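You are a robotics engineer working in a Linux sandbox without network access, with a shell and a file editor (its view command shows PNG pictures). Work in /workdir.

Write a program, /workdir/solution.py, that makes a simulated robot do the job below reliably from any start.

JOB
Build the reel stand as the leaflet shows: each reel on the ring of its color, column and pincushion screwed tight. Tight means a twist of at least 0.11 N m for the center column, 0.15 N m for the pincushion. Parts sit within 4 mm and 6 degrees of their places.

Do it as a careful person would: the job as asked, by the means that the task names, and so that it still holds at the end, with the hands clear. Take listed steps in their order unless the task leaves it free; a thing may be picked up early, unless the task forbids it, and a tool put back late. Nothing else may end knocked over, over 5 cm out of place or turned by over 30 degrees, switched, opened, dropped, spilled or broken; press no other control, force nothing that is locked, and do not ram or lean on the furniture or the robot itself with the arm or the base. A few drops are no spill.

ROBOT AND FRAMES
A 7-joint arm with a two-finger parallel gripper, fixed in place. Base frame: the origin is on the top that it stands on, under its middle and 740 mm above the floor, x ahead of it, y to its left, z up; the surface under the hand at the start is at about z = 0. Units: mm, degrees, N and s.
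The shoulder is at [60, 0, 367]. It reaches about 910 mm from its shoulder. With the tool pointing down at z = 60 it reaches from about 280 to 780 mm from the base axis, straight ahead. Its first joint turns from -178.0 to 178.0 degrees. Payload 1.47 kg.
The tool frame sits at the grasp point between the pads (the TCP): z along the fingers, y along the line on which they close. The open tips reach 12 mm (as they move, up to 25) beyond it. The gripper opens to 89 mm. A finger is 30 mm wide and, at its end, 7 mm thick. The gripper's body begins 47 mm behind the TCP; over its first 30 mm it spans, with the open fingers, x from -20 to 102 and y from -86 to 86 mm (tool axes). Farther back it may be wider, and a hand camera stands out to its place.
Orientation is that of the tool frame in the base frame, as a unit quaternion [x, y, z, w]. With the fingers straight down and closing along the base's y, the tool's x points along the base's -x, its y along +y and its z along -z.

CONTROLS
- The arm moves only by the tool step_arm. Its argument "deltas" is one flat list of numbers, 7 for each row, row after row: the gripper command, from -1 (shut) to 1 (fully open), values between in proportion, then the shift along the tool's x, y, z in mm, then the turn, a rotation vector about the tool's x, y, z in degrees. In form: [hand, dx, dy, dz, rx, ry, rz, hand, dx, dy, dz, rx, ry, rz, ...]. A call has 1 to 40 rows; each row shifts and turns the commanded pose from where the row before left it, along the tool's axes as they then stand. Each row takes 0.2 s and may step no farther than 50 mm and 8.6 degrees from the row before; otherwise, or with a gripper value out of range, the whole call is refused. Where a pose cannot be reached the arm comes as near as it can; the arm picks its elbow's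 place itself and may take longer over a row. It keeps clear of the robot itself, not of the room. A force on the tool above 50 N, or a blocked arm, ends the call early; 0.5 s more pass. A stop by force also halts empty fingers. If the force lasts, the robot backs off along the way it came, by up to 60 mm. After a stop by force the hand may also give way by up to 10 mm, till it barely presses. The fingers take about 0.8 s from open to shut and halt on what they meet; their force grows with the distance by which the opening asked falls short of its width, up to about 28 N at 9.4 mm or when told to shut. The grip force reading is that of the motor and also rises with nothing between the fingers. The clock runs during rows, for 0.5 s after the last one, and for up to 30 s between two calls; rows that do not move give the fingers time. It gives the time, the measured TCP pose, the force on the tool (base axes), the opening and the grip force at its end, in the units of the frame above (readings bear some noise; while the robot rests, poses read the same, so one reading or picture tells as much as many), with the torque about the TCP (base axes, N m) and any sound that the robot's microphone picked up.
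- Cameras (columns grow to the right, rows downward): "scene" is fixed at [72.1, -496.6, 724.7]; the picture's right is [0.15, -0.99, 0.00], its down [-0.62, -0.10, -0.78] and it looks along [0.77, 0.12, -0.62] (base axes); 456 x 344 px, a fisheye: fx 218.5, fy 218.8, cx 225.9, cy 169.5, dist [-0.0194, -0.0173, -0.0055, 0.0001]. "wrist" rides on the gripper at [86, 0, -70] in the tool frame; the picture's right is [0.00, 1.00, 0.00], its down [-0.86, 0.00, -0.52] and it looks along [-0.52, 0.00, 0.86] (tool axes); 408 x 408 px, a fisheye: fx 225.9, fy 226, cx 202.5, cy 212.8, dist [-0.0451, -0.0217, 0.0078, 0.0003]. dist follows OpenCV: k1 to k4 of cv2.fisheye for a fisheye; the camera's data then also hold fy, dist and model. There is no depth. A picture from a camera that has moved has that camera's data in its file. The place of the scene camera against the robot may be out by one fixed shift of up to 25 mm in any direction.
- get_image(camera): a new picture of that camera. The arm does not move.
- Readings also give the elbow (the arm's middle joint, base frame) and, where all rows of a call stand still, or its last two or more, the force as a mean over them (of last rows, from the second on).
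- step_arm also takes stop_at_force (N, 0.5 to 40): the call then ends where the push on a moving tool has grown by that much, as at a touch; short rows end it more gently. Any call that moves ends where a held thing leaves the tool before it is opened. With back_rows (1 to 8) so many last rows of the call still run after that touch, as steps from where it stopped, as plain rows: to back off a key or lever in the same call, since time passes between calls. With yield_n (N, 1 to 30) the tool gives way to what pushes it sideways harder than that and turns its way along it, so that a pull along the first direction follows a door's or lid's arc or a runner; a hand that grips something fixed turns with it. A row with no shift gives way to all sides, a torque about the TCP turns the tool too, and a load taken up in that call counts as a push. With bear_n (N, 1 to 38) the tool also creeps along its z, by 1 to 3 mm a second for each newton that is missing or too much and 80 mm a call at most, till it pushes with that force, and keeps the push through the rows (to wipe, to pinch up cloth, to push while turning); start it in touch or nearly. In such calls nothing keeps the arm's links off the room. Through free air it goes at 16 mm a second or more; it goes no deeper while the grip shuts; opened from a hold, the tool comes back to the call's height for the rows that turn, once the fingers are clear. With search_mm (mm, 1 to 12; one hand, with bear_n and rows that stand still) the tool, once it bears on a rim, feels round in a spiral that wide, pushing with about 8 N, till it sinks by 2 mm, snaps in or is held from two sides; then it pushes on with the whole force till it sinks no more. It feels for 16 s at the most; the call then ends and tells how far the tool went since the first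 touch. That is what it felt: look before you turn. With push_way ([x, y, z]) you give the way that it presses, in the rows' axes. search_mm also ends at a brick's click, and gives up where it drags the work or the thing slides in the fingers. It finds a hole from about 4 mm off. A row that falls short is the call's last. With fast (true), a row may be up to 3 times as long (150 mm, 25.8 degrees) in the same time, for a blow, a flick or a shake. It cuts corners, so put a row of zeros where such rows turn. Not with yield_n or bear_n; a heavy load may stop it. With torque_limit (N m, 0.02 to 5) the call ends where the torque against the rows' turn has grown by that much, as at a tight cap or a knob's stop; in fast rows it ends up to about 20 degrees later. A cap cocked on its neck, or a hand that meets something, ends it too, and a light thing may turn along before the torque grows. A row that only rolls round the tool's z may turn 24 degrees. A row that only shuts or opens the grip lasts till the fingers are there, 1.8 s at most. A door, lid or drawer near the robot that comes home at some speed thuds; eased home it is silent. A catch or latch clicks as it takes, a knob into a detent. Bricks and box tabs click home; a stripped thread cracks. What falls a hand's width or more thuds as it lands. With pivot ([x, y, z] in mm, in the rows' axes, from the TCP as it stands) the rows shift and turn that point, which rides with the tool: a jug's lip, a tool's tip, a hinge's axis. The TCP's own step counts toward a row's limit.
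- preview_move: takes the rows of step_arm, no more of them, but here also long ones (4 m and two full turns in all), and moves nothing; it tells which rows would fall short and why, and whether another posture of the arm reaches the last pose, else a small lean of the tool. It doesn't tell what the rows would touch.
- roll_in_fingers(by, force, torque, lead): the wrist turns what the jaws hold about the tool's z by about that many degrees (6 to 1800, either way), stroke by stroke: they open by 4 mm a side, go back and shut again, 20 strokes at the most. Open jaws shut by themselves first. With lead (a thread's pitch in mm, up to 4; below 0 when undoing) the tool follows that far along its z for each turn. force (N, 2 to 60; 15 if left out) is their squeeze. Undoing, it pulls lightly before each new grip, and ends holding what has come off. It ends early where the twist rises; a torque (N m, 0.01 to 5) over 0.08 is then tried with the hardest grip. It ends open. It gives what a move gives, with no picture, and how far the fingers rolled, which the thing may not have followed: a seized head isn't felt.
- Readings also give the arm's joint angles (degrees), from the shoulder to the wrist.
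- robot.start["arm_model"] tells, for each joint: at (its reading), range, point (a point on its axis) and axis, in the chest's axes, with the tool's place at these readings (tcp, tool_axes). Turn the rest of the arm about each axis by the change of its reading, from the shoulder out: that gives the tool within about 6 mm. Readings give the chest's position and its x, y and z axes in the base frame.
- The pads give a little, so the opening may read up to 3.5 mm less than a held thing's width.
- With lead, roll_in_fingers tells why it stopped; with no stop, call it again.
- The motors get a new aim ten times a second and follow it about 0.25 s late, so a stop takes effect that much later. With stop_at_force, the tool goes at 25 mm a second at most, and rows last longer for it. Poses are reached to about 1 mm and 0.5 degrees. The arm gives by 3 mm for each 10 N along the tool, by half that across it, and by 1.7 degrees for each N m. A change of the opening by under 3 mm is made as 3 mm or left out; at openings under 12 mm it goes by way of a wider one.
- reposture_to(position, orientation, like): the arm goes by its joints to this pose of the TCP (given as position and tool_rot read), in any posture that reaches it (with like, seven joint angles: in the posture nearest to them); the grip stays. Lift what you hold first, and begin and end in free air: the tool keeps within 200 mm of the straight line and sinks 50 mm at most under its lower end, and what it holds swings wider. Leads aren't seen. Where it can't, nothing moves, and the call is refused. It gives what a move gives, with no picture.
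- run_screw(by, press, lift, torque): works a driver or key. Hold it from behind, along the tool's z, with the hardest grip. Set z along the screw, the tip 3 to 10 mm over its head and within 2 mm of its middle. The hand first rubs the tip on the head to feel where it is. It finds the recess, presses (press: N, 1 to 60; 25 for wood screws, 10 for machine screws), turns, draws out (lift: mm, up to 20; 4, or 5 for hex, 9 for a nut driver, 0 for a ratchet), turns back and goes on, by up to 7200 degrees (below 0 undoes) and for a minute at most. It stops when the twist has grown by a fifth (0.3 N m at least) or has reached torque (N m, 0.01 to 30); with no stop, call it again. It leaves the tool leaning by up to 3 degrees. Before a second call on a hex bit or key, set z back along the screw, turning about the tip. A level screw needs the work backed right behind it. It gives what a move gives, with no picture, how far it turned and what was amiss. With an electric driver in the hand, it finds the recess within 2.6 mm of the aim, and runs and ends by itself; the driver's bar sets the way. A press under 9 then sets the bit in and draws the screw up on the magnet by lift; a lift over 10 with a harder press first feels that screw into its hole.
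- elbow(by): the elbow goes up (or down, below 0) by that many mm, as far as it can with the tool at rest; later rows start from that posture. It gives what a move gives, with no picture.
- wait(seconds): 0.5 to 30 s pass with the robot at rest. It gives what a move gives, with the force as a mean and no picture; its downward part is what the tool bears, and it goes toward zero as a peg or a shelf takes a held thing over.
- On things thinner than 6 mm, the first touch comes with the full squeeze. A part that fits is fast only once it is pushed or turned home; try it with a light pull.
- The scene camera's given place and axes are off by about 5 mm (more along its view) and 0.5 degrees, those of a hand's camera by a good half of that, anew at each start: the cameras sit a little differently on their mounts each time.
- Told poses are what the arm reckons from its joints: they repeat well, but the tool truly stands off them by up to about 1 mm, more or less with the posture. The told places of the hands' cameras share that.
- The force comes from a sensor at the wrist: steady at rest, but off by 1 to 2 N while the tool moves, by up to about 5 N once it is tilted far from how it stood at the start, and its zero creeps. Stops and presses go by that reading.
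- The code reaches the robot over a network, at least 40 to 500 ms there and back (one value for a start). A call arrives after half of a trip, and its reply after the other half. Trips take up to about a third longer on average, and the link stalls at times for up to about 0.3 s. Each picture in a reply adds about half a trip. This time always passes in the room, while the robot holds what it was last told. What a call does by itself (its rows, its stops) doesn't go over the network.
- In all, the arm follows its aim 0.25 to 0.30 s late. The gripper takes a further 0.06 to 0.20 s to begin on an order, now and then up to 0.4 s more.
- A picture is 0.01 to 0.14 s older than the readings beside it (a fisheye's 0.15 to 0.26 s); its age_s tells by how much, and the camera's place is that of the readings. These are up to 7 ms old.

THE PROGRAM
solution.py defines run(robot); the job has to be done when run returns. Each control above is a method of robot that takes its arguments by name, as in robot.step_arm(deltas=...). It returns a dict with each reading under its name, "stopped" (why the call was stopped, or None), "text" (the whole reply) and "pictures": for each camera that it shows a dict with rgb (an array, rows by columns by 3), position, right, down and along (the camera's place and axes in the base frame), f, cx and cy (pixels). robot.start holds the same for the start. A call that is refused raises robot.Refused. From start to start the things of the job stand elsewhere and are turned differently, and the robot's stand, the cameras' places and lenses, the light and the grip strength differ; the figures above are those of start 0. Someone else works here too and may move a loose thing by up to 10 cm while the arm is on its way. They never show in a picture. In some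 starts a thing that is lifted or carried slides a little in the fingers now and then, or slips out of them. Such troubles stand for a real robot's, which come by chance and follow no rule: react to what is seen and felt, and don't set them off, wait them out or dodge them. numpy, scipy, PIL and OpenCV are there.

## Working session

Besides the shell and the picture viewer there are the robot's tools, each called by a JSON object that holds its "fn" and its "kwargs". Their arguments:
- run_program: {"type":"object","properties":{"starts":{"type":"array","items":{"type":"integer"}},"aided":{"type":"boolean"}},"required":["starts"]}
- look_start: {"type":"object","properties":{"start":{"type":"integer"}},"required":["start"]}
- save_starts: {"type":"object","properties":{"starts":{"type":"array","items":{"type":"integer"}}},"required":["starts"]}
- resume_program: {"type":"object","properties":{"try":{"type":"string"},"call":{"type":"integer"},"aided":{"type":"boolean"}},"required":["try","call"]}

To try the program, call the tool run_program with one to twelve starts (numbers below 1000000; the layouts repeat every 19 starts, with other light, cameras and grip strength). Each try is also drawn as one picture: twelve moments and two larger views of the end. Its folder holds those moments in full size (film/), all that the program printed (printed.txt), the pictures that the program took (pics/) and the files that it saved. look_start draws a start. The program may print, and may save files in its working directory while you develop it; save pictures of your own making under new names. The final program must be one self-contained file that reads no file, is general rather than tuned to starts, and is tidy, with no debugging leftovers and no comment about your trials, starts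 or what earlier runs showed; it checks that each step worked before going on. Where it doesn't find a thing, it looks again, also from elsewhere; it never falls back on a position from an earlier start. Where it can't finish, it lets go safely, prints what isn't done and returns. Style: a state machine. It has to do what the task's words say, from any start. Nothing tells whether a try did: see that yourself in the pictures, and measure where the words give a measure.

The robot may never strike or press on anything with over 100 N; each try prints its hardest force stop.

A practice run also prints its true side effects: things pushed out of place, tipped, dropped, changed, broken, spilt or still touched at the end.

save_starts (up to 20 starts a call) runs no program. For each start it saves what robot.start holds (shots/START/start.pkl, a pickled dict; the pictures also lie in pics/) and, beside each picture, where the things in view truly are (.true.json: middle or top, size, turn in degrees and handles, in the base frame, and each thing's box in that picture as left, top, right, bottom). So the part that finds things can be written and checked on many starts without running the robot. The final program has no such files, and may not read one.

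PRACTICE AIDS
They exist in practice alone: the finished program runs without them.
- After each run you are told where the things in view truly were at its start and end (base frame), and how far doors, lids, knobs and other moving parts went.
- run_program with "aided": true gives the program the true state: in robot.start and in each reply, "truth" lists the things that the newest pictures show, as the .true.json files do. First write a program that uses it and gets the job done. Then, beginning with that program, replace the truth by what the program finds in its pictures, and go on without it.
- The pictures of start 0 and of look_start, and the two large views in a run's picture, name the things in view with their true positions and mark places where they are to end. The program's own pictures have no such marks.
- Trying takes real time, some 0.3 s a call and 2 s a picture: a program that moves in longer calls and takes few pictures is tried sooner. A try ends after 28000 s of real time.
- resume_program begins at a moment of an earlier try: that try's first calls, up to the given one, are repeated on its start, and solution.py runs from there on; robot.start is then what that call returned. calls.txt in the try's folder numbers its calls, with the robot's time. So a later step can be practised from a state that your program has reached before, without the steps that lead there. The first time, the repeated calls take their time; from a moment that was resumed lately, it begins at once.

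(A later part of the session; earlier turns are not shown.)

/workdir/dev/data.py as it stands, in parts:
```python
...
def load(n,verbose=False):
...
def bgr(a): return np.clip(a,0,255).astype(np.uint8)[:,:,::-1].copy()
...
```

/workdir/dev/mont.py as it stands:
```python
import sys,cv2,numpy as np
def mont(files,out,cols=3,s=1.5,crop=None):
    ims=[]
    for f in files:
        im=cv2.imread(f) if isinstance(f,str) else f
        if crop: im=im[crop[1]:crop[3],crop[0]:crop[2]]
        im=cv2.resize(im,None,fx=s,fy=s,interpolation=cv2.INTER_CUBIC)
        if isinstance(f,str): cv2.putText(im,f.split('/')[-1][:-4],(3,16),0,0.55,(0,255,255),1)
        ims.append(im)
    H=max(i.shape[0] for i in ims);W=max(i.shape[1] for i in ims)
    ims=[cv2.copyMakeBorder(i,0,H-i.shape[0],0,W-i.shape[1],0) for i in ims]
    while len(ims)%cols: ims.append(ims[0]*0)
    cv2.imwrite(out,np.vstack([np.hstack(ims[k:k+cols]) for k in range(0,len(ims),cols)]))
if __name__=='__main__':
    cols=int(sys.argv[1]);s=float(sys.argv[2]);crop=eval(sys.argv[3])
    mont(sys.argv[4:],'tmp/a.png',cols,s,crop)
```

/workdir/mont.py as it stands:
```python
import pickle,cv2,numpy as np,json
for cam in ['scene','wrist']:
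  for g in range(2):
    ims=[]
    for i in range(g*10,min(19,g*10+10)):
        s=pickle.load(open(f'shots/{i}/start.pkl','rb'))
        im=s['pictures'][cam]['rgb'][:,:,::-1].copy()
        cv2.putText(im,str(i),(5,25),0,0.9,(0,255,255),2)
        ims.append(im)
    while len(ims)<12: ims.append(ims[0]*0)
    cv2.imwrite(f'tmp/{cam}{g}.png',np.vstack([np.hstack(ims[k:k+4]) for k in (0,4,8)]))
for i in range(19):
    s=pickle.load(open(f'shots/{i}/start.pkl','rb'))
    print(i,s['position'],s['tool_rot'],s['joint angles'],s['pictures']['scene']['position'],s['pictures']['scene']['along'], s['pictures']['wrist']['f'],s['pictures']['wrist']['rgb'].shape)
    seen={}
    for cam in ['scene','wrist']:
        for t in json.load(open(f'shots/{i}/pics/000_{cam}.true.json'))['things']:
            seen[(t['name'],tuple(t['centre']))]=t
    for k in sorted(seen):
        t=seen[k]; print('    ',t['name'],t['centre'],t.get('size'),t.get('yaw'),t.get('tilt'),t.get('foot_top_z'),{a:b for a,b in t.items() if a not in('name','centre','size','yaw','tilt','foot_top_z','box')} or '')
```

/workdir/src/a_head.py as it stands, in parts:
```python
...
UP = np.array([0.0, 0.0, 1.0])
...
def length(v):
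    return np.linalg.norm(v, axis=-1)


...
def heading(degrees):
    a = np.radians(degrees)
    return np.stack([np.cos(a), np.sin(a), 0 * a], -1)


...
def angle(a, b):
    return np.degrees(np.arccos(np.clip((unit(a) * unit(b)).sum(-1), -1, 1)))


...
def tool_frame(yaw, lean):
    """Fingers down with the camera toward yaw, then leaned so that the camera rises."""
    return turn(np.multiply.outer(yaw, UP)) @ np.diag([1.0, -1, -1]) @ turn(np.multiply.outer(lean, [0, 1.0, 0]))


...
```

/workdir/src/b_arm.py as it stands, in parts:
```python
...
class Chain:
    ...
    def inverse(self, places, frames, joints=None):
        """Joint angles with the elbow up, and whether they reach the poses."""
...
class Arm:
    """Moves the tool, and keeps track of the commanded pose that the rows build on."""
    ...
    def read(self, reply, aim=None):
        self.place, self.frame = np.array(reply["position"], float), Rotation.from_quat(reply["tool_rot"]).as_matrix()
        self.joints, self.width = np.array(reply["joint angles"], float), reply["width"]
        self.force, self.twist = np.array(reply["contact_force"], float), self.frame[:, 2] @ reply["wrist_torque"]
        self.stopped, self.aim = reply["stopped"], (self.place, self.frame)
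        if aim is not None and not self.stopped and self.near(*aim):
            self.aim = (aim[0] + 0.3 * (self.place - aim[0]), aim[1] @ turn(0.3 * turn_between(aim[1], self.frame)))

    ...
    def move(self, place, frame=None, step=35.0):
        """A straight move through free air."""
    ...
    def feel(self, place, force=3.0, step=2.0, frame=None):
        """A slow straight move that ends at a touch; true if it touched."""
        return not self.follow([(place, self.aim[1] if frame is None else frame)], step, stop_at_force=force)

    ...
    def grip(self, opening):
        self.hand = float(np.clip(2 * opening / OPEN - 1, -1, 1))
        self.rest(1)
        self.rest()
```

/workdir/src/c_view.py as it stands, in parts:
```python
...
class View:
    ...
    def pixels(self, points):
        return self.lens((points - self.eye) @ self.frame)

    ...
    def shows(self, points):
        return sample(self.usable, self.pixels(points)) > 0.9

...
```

View /workdir/tmp/a.png

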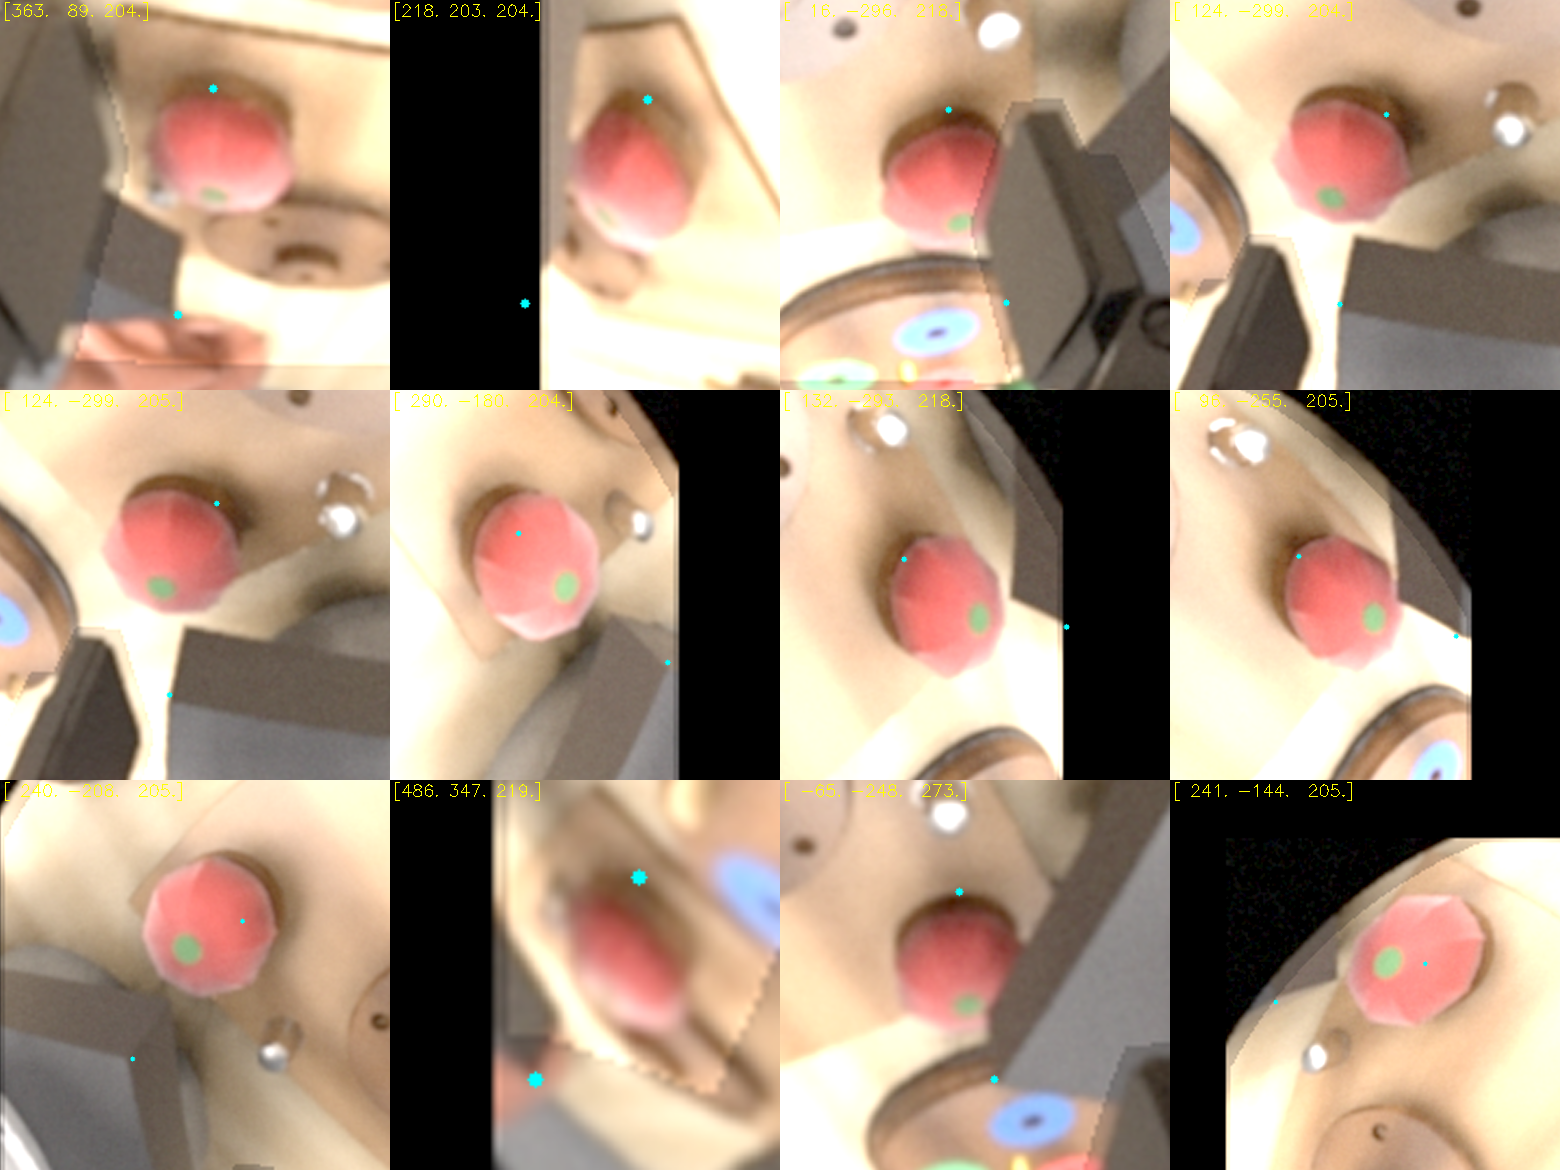

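```bash
cd /workdir && cat > tmp/v1.py <<'E'
import sys; sys.path.insert(0,'dev')
from data import *
d=load(40); ims=[]
c=np.array([100,-100,60.])
vs=[v for v in d['views'] if v.shows(np.array([100,-131,70.])) and v.shows(np.array([60,-80,0.]))]
vs.sort(key=lambda v:-angle(v.eye-c,UP)+length(v.eye-c)/8)
for v in vs[:4]:
    im=cv2.resize(bgr(255*(v.rgb/255.)**0.6),None,fx=2,fy=2,interpolation=cv2.INTER_CUBIC)
    P=[[137,-131,z] for z in (100,80,70,60)]+[[x,-131,70] for x in range(-140,137,20)]+list(np.array([60,0,0])+90*heading(np.arange(-180,0,15)))
    for p in P: cv2.circle(im,tuple((v.pixels(np.array(p,float))*2+.5).round().astype(int)),2,(255,255,0),-1)
    ims.append(im[:700])
mont(ims,'tmp/a.png',2,1.0)
E
export OMP_NUM_THREADS=1; python3 tmp/v1.py
cat > tmp/exp.py <<'E'
def run(robot):
    arm=Arm(robot)
    arm.move(arm.place+UP*max(0,320-arm.place[2]))
    def rep(p,R):
        q,ok=arm.chain.inverse(p[None],R[None]); q=q[0]; print(q.round(),ok)
        try: arm.read(robot.reposture_to(position=[float(x) for x in p],orientation=[float(x) for x in Rotation.from_matrix(R).as_quat()],like=[float(x) for x in q]))
        except robot.Refused as e: print('refused',e)
    rep(np.array([400.,0,320]),tool_frame(0.,0.))
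    rep(np.array([300.,-150,250]),tool_frame(-45.,0.))
    arm.grip(20)
    rep(np.array([130.,-125,190]),tool_frame(-45.,-15.))
    for dz in (40,70,100,140):
        print(dz,robot.preview_move(deltas=[arm.hand,*((-dz*UP)@arm.frame),0,0,0])['text'][:300])
    t=arm.feel(np.array([130.,-125,110]),3,3); print(t,arm.place,arm.stopped,arm.force)
    arm.move(np.array([130.,-125,190]))
E
cat src/a_head.py src/b_arm.py tmp/exp.py > solution.py
```

```text
(no output)
```

{"fn": "run_program", "kwargs": {"starts": [2], "aided": false}}

```text
start 2: the program ran to its end; ended at 26 s after 13 calls; force stops 0; side effects: none; picture: runs/015_start2/film.png
truly, at the start (base frame, mm): brass rod middle [523.0, 127.0, 52.0], turned 45.0 degrees; cotton reel middle [513.0, 246.0, 23.0], turned 37.0 degrees; brass rod middle [488.0, 92.0, 52.0], turned 45.0 degrees; cotton reel middle [317.0, 103.0, 23.0], turned 135.0 degrees; brass rod middle [453.0, 57.0, 52.0], turned 45.0 degrees; cotton reel middle [572.0, 203.0, 23.0], turned 173.0 degrees; top plate middle [105.0, -245.0, 26.0], turned -132.0 degrees; thimble middle [86.0, -159.0, 19.0], turned 48.0 degrees; center column middle [241.0, -294.0, 13.0], turned 126.0 degrees; pincushion middle [150.0, -129.0, 31.0], turned 48.0 degrees; reel board middle [460.0, 120.0, 16.0], turned -135.0 degrees; small neck band middle [635.0, 69.0, 2.0], its own corners [[554.0, 37.0, 1.0], [600.0, -10.0, 1.0], [603.0, -11.0, 2.0], [555.0, 35.0, 3.0]], 56% lying open; stand foot middle [290.0, -35.0, 21.0], turned -135.0 degrees; grey cardigan middle [639.0, 363.0, 28.0], its own corners (two of the hem, then the upper outer ends) [[697.0, 410.0, 3.0], [633.0, 258.0, 3.0], [600.0, 326.0, 5.0], [600.0, 405.0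, 2.0]], the middle of its top edge [699.0, 342.0, 2.0], 16% lying open
truly, at the end (base frame, mm): cotton reel middle [513.0, 246.0, 23.0], turned 37.0 degrees; cotton reel middle [317.0, 103.0, 23.0], turned 135.0 degrees; brass rod middle [453.0, 57.0, 52.0], turned 45.0 degrees; cotton reel middle [572.0, 203.0, 23.0], turned 173.0 degrees; top plate middle [105.0, -245.0, 26.0], turned -132.0 degrees; thimble middle [86.0, -159.0, 19.0], turned 48.0 degrees; center column middle [241.0, -294.0, 13.0], turned 126.0 degrees; pincushion middle [150.0, -129.0, 31.0], turned 48.0 degrees; top parts board middle [136.0, -211.0, 9.0], turned -132.0 degrees; stand foot middle [290.0, -35.0, 21.0], turned -135.0 degrees; stand leaflet middle [307.0, -398.0, 133.0], turned -131.0 degrees; orange shorts middle [-120.0, -367.0, 42.0], its own corners (two of the hem, then the upper outer ends) [[-135.0, -314.0, 1.0], [-170.0, -398.0, 1.0], [-110.0, -412.0, 4.0], [-76.0, -376.0, 1.0]], the middle of its top edge [-54.0, -406.0, 2.0], 19% lying open
[ -0. -25.  -0. 142.  -0.  63.  -0.] [ True]
[-32. -32.  -0. 160.  -0.  53.  13.] [ True]
[-57. -49.   0. 172.  -3.  67. -10.] [False]
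refused it found no way there; nothing moved
40 every row is in reach
70 every row is in reach
100 every row is in reach
140 every row is in reach
True [ 169.5 -130.6  144.6] None [-0.2  0.1  0.1]
```

View /workdir/tmp/a.png

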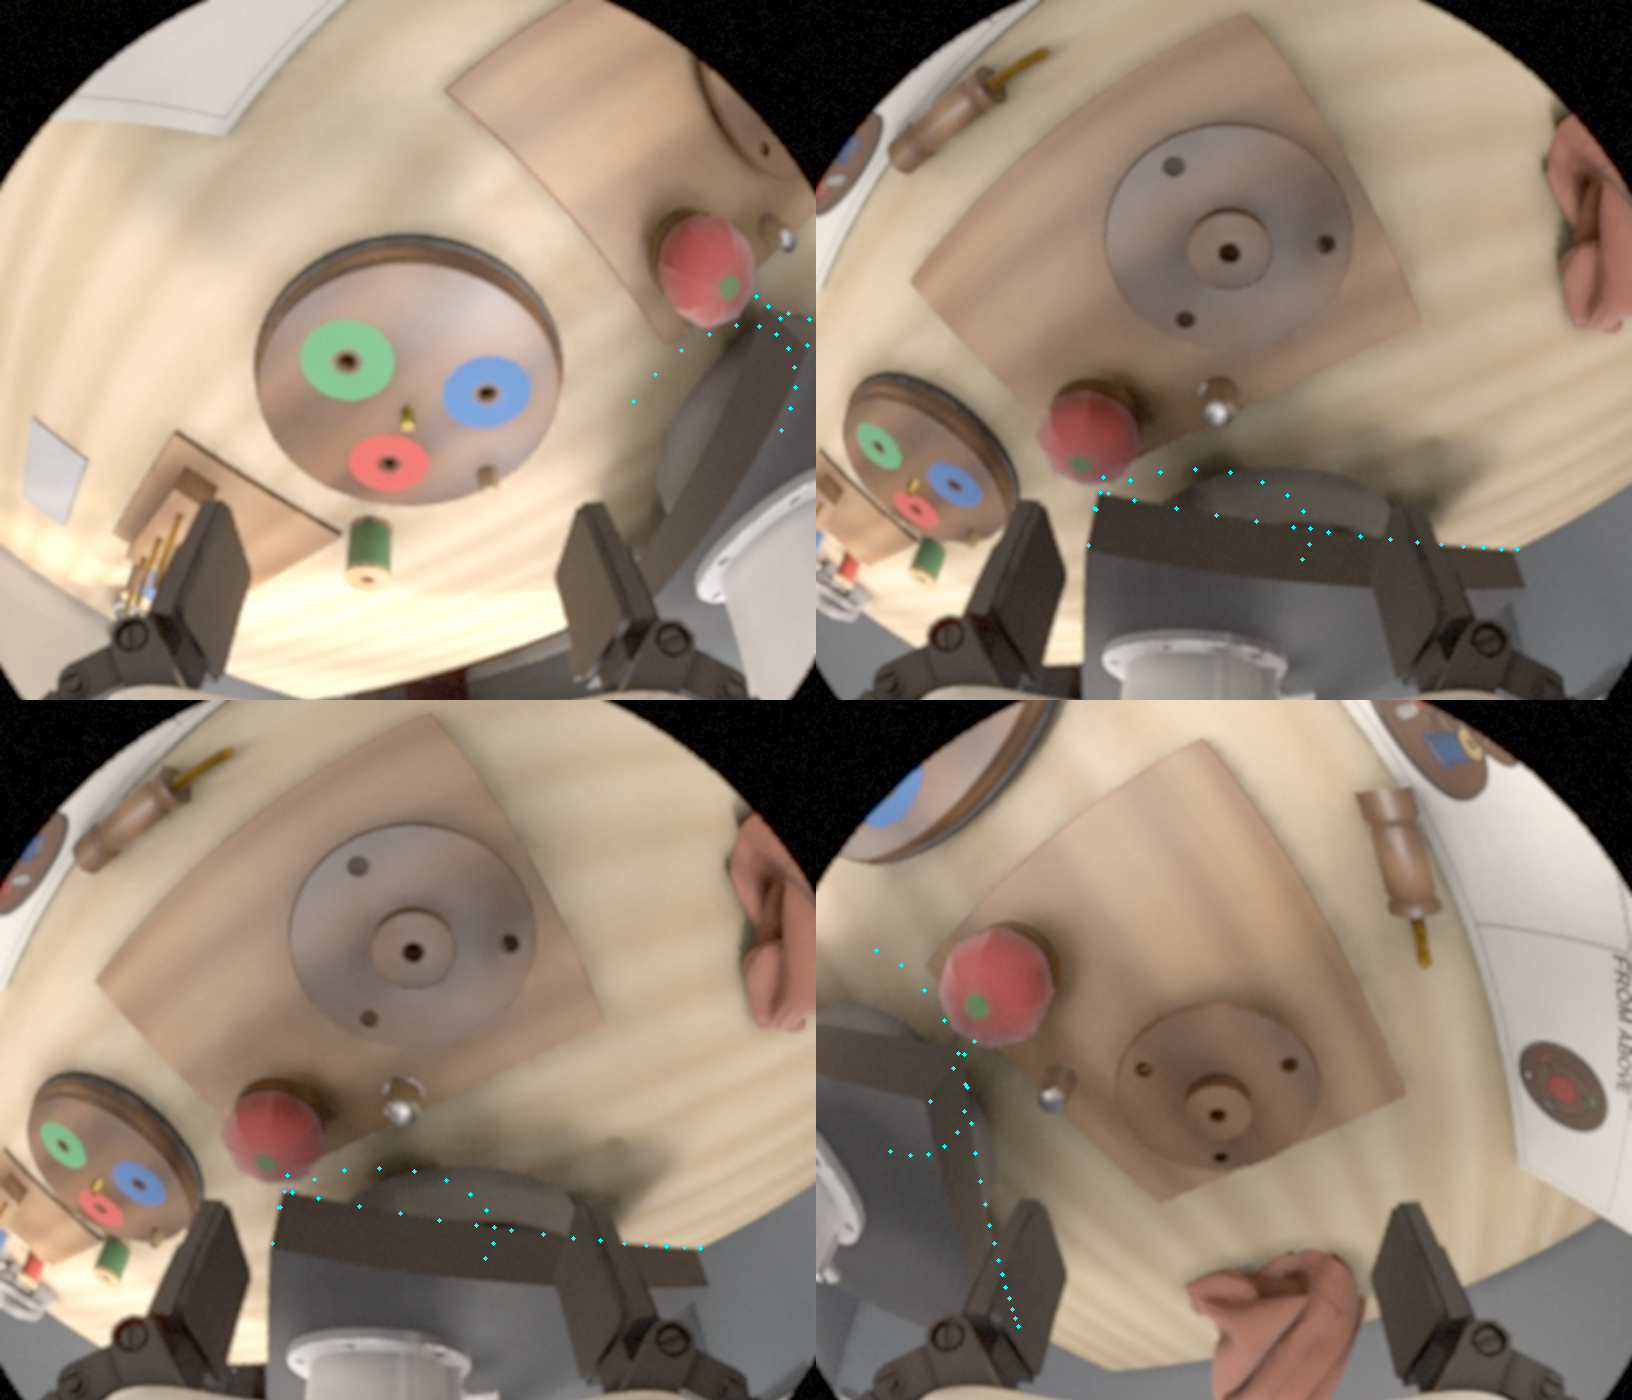

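```bash
cd /workdir && df -h . | tail -1 && python3 - <<'E'
import pickle
o=pickle.load(open('shots/0/start.pkl','rb')); print(o['arm_model']['range'], list(o.keys()), list(o['pictures']['wrist'].keys()))
E
ls runs/013_start39 runs/013_start39/pics | head -20; head -c 600 runs/013_start39/calls.txt; cat runs/013_start39/pics/$(ls runs/013_start39/pics | grep json | sed -n 3p) | head -c 700; grep -h -i "roll_in" -A3 runs/01[01]_start35/printed.txt | head; cat runs/011_start35/printed.txt | head -40 | cut -c1-220
```

```text
/dev/vda        252G  2.0G   80G   3% /
[[-175.0, 175.0], [-116.0, 118.0], [-175.0, 175.0], [-3.0, 181.0], [-175.0, 175.0], [-95.0, 178.0], [-175.0, 175.0]] ['stopped', 'text', 't', 'position', 'tool_rot', 'contact_force', 'wrist_torque', 'width', 'grip_force', 'joint angles', 'elbow', 'chest position', 'chest axes', 'pictures', 'arm_model'] ['position', 'right', 'down', 'along', 'f', 'cx', 'cy', 'fy', 'dist', 'model', 'age_s', 'rgb']
runs/013_start39:
calls.txt
data.pkl
film
film.png
pics
printed.txt
solution.py

runs/013_start39/pics:
000_scene.json
000_scene.png
000_wrist.json
000_wrist.png
006_wrist.json
006_wrist.png
011_wrist.json
011_wrist.png
016_wrist.json
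016_wrist.png
1 1.0 s step_arm
2 4.2 s step_arm
3 5.0 s step_arm
4 6.1 s step_arm
5 6.2 s get_image
6 10.2 s step_arm
7 11.1 s step_arm
8 12.1 s step_arm
9 12.2 s get_image
10 17.0 s step_arm
11 17.9 s step_arm
12 19.0 s step_arm
13 19.1 s get_image
14 21.8 s step_arm
15 22.7 s step_arm
16 23.8 s step_arm
17 23.9 s get_image
18 27.7 s step_arm
19 28.6 s step_arm
20 29.6 s step_arm
21 29.7 s get_image
22 34.1 s step_arm
23 35.0 s step_arm
24 36.0 s step_arm
25 36.2 s get_image
26 37.1 s step_arm
27 45.2 s step_arm
28 46.1 s step_arm
29 47.1 s step_arm
30 47.3 s get_image
31 48.2 s step_arm
32 51.3 s step_arm{"position": [400.9, -120.3, 374.3], "right": [-0.8652, 0.5015, -0.0021], "down": [0.4289, 0.7422, 0.5151], "along": [0.2598, 0.4448, -0.8572], "f": 225.9, "cx": 202.5, "cy": 212.8, "fy": 226.0, "dist": [-0.0451, -0.0217, 0.0078, 0.0003], "model": "fisheye", "age_s": 0.193}grip 0 p [279.8 279.4  83.5] d [0.  0.  0.1] F [0.5, 0.0, 0.2] T [-0.01, 0.09, 0.01] w 25.5 27.5 t 160.4 
TWIST col [0.21, 0.2, 0.19, 0.19, 0.23, 0.25, 0.26, 0.32, 0.32, 0.3, 0.3, 0.27, 0.23, 0.16]
LOOK col [('center column', [280.0, 280.0, 71.0], 126.0, 0), ('stand foot', [280.0, 280.0, 21.0], -90.0, 0)]
grip 44 p [279.6 279.5  83.4] d [-0.2  0.1  0. ] F [0.2, 0.0, 0.1] T [0.0, 0.04, 0.0] w 43.7 0.0 t 181.3 
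grip 0 p [279.6 279.5  83.4] d [-0.2  0.1  0. ] F [0.2, 0.0, 0.5] T [0.01, 0.05, 0.01] w 25.8 28.1 t 183.7 
TWIST colback [-0.19, -0.16, -0.18, -0.17, -0.19, -0.18, -0.14, -0.14, -0.12, -0.12]
LOOK colback [('center column', [280.0, 280.0, 71.0], 141.0, 0), ('stand foot', [280.0, 280.0, 21.0], -90.0, 0)]
grip 44 p [279.7 279.6  83.4] d [-0.1  0.2  0. ] F [0.2, 0.0, 0.0] T [0.0, 0.03, 0.0] w 43.7 0.0 t 199.3 
grip 0 p [279.7 279.6  83.4] d [-0.1  0.2  0. ] F [0.2, 0.1, 0.4] T [0.01, 0.04, 0.0] w 25.8 27.8 t 201.8 
TWIST col [0.14, 0.13, 0.14, 0.18, 0.18, 0.19, 0.18, 0.19, 0.18, 0.18, 0.16, 0.21, 0.23, 0.27]
LOOK col [('center column', [280.0, 280.0, 71.0], 126.0, 0), ('stand foot', [280.0, 280.0, 21.0], -90.0, 0)]
grip 44 p [280.3 279.1  83.3] d [ 0.5 -0.3 -0.1] F [0.3, 0.1, 0.3] T [-0.01, 0.05, 0.01] w 43.7 0.0 t 222.6 
go p [280.3 279.2 183.3] d [0.  0.1 0. ] F [0.2, 0.3, 0.1] T [-0.03, 0.02, 0.0] w 43.7 0.0 t 224.1 
grip 50 p [280.  279.2 182.9] d [-0.3  0.1 -0.4] F [0.2, 0.1, 0.1] T [-0.01, 0.03, 0.0] w 49.8 0.1 t 226.3 
   ik [ -0.7 -34.5  -0.  174.6   0.   39.9  -2.7] [0.] 3
rep [ -1. -34.   0. 174.   0.  40.  -3.] p [292.5  -2.9 178.3] d [ 0.   0.1 -0.2] F [0.3, 0.3, 0.2] T [-0.04, 0.04, 0.0] w 49.8 0.0 t 232.1 
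go p [292.7  -2.9  88.1] d [ 0.2  0.1 -0.4] F [0.5, 0.2, 0.3] T [-0.01, 0.07, 0.01] w 49.8 0.1 t 233.4 
LOOK preplate []
go p [292.5  -3.2  48.7] d [ 0.  -0.2  0.2] F [0.3, 0.3, 0.3] T [-0.03, 0.03, 0.01] w 49.8 0.1 t 235.9 
grip 0 p [292.4  -3.2  48.6] d [-0.1 -0.2  0.1] F [0.1, 0.1, 0.3] T [0.0, 0.02, 0.01] w 33.8 28.3 t 238.3 
LOOK gripplate []
go p [292.1  -2.9 198.6] d [-0.4  0.1  0.1] F [0.3, 0.2, -0.3] T [-0.02, 0.04, 0.0] w 33.8 28.2 t 240.4 
LOOK heldplate [('top plate', [291.0, -3.0, 176.0], -90.0, 0)]
   ik [ 51.8  -9.    0.  150.4  -0.   38.6  51.8] [0.] 1
rep [ 50.  -9.   2. 150.   0.  39.  51.] p [280.1 280.8 198.5] d [0.1 0.8 0. ] F [0.3, 0.1, 0.0] T [-0.01, 0.03, 0.01] w 33.8 28.3 t 242.7 
go p [280.  280.2 177.4] d [ 0.   0.2 -0.1] F [0.4, 0.3, -0.3] T [-0.03, 0.04, 0.01] w 33.8 27.7 t 243.6 
LOOK overplate [('top plate', [280.0, 280.0, 155.0], -91.0, 0)]
go p [279.9 280.3 152.5] d [-0.1  0.3  0. ] F [0.1, 0.3, 0.0] T [-0.03, 0.01, 0.0] w 33.8 27.8 t 244.7 
LOOK overplate [('top plate', [279.0, 280.0, 130.0], -91.0, 0)]
go p [280.1 279.2 118.4] d [ 0.1 -0.8 -0.1] F [0.2, 0.2, -0.1] T [-0.01, 0.02, 0.01] w 33.8 27.9 t 252.4 
LOOK inplate [('top plate', [280.0, 279.0, 96.0], -91.0, 0)]
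grip 50 p [279.5 280.2 118.4] d [-0.5  0.2 -0.1] F [0.2, 0.3, 0.3] T [-0.04, 0.02, 0.0] w 50.2 0.0 t 255.1 
go p [279.3 279.6 188.8] d [-0.7 -0.4  0.3] F [0.2, 0.4, 0.4] T [-0.04, 0.02, 0.01] w 50.2 0.2 t 256.4 
LOOK relplate [('top plate', [279.0, 280.0, 95.0], -91.0, 0)]
grip 76 p [279.3 279.8 188.5] d [-0.7 -0.2  0. ] F [0.0, 0.1, 0.2] T [-0.01, -0.01, 0.01] w 76.0 0.0 t 259.0 
   ik [ 31.  -33.7  -0.  171.4   0.   42.3   1. ] [0.] 1
rep [ 30. -34.   0. 172.   1.  42.   0.] p [269.3 125.6 191.6] d [-0.7 -0.4 -0.4] F [0.1, 0.2, 0.2] T [-0.02, 0.03, 0.0] w 76.0 0.1 t 260.9 
go p [244.6 111.3  92. ] d [-0.4  0.3  0. ] F [0.1, -0.1, 0.5] T [0.03, 0.0, -0.01] w 76.0 0.1 t 262.4 
LOOK prepin []
go p [244.8 111.5  42.2] d [-0.2  0.5  0.2] F [0.1, 0.3, 0.3] T [-0.04, 0.0, 0.01] w 76.0 0.1 t 265.3 
```

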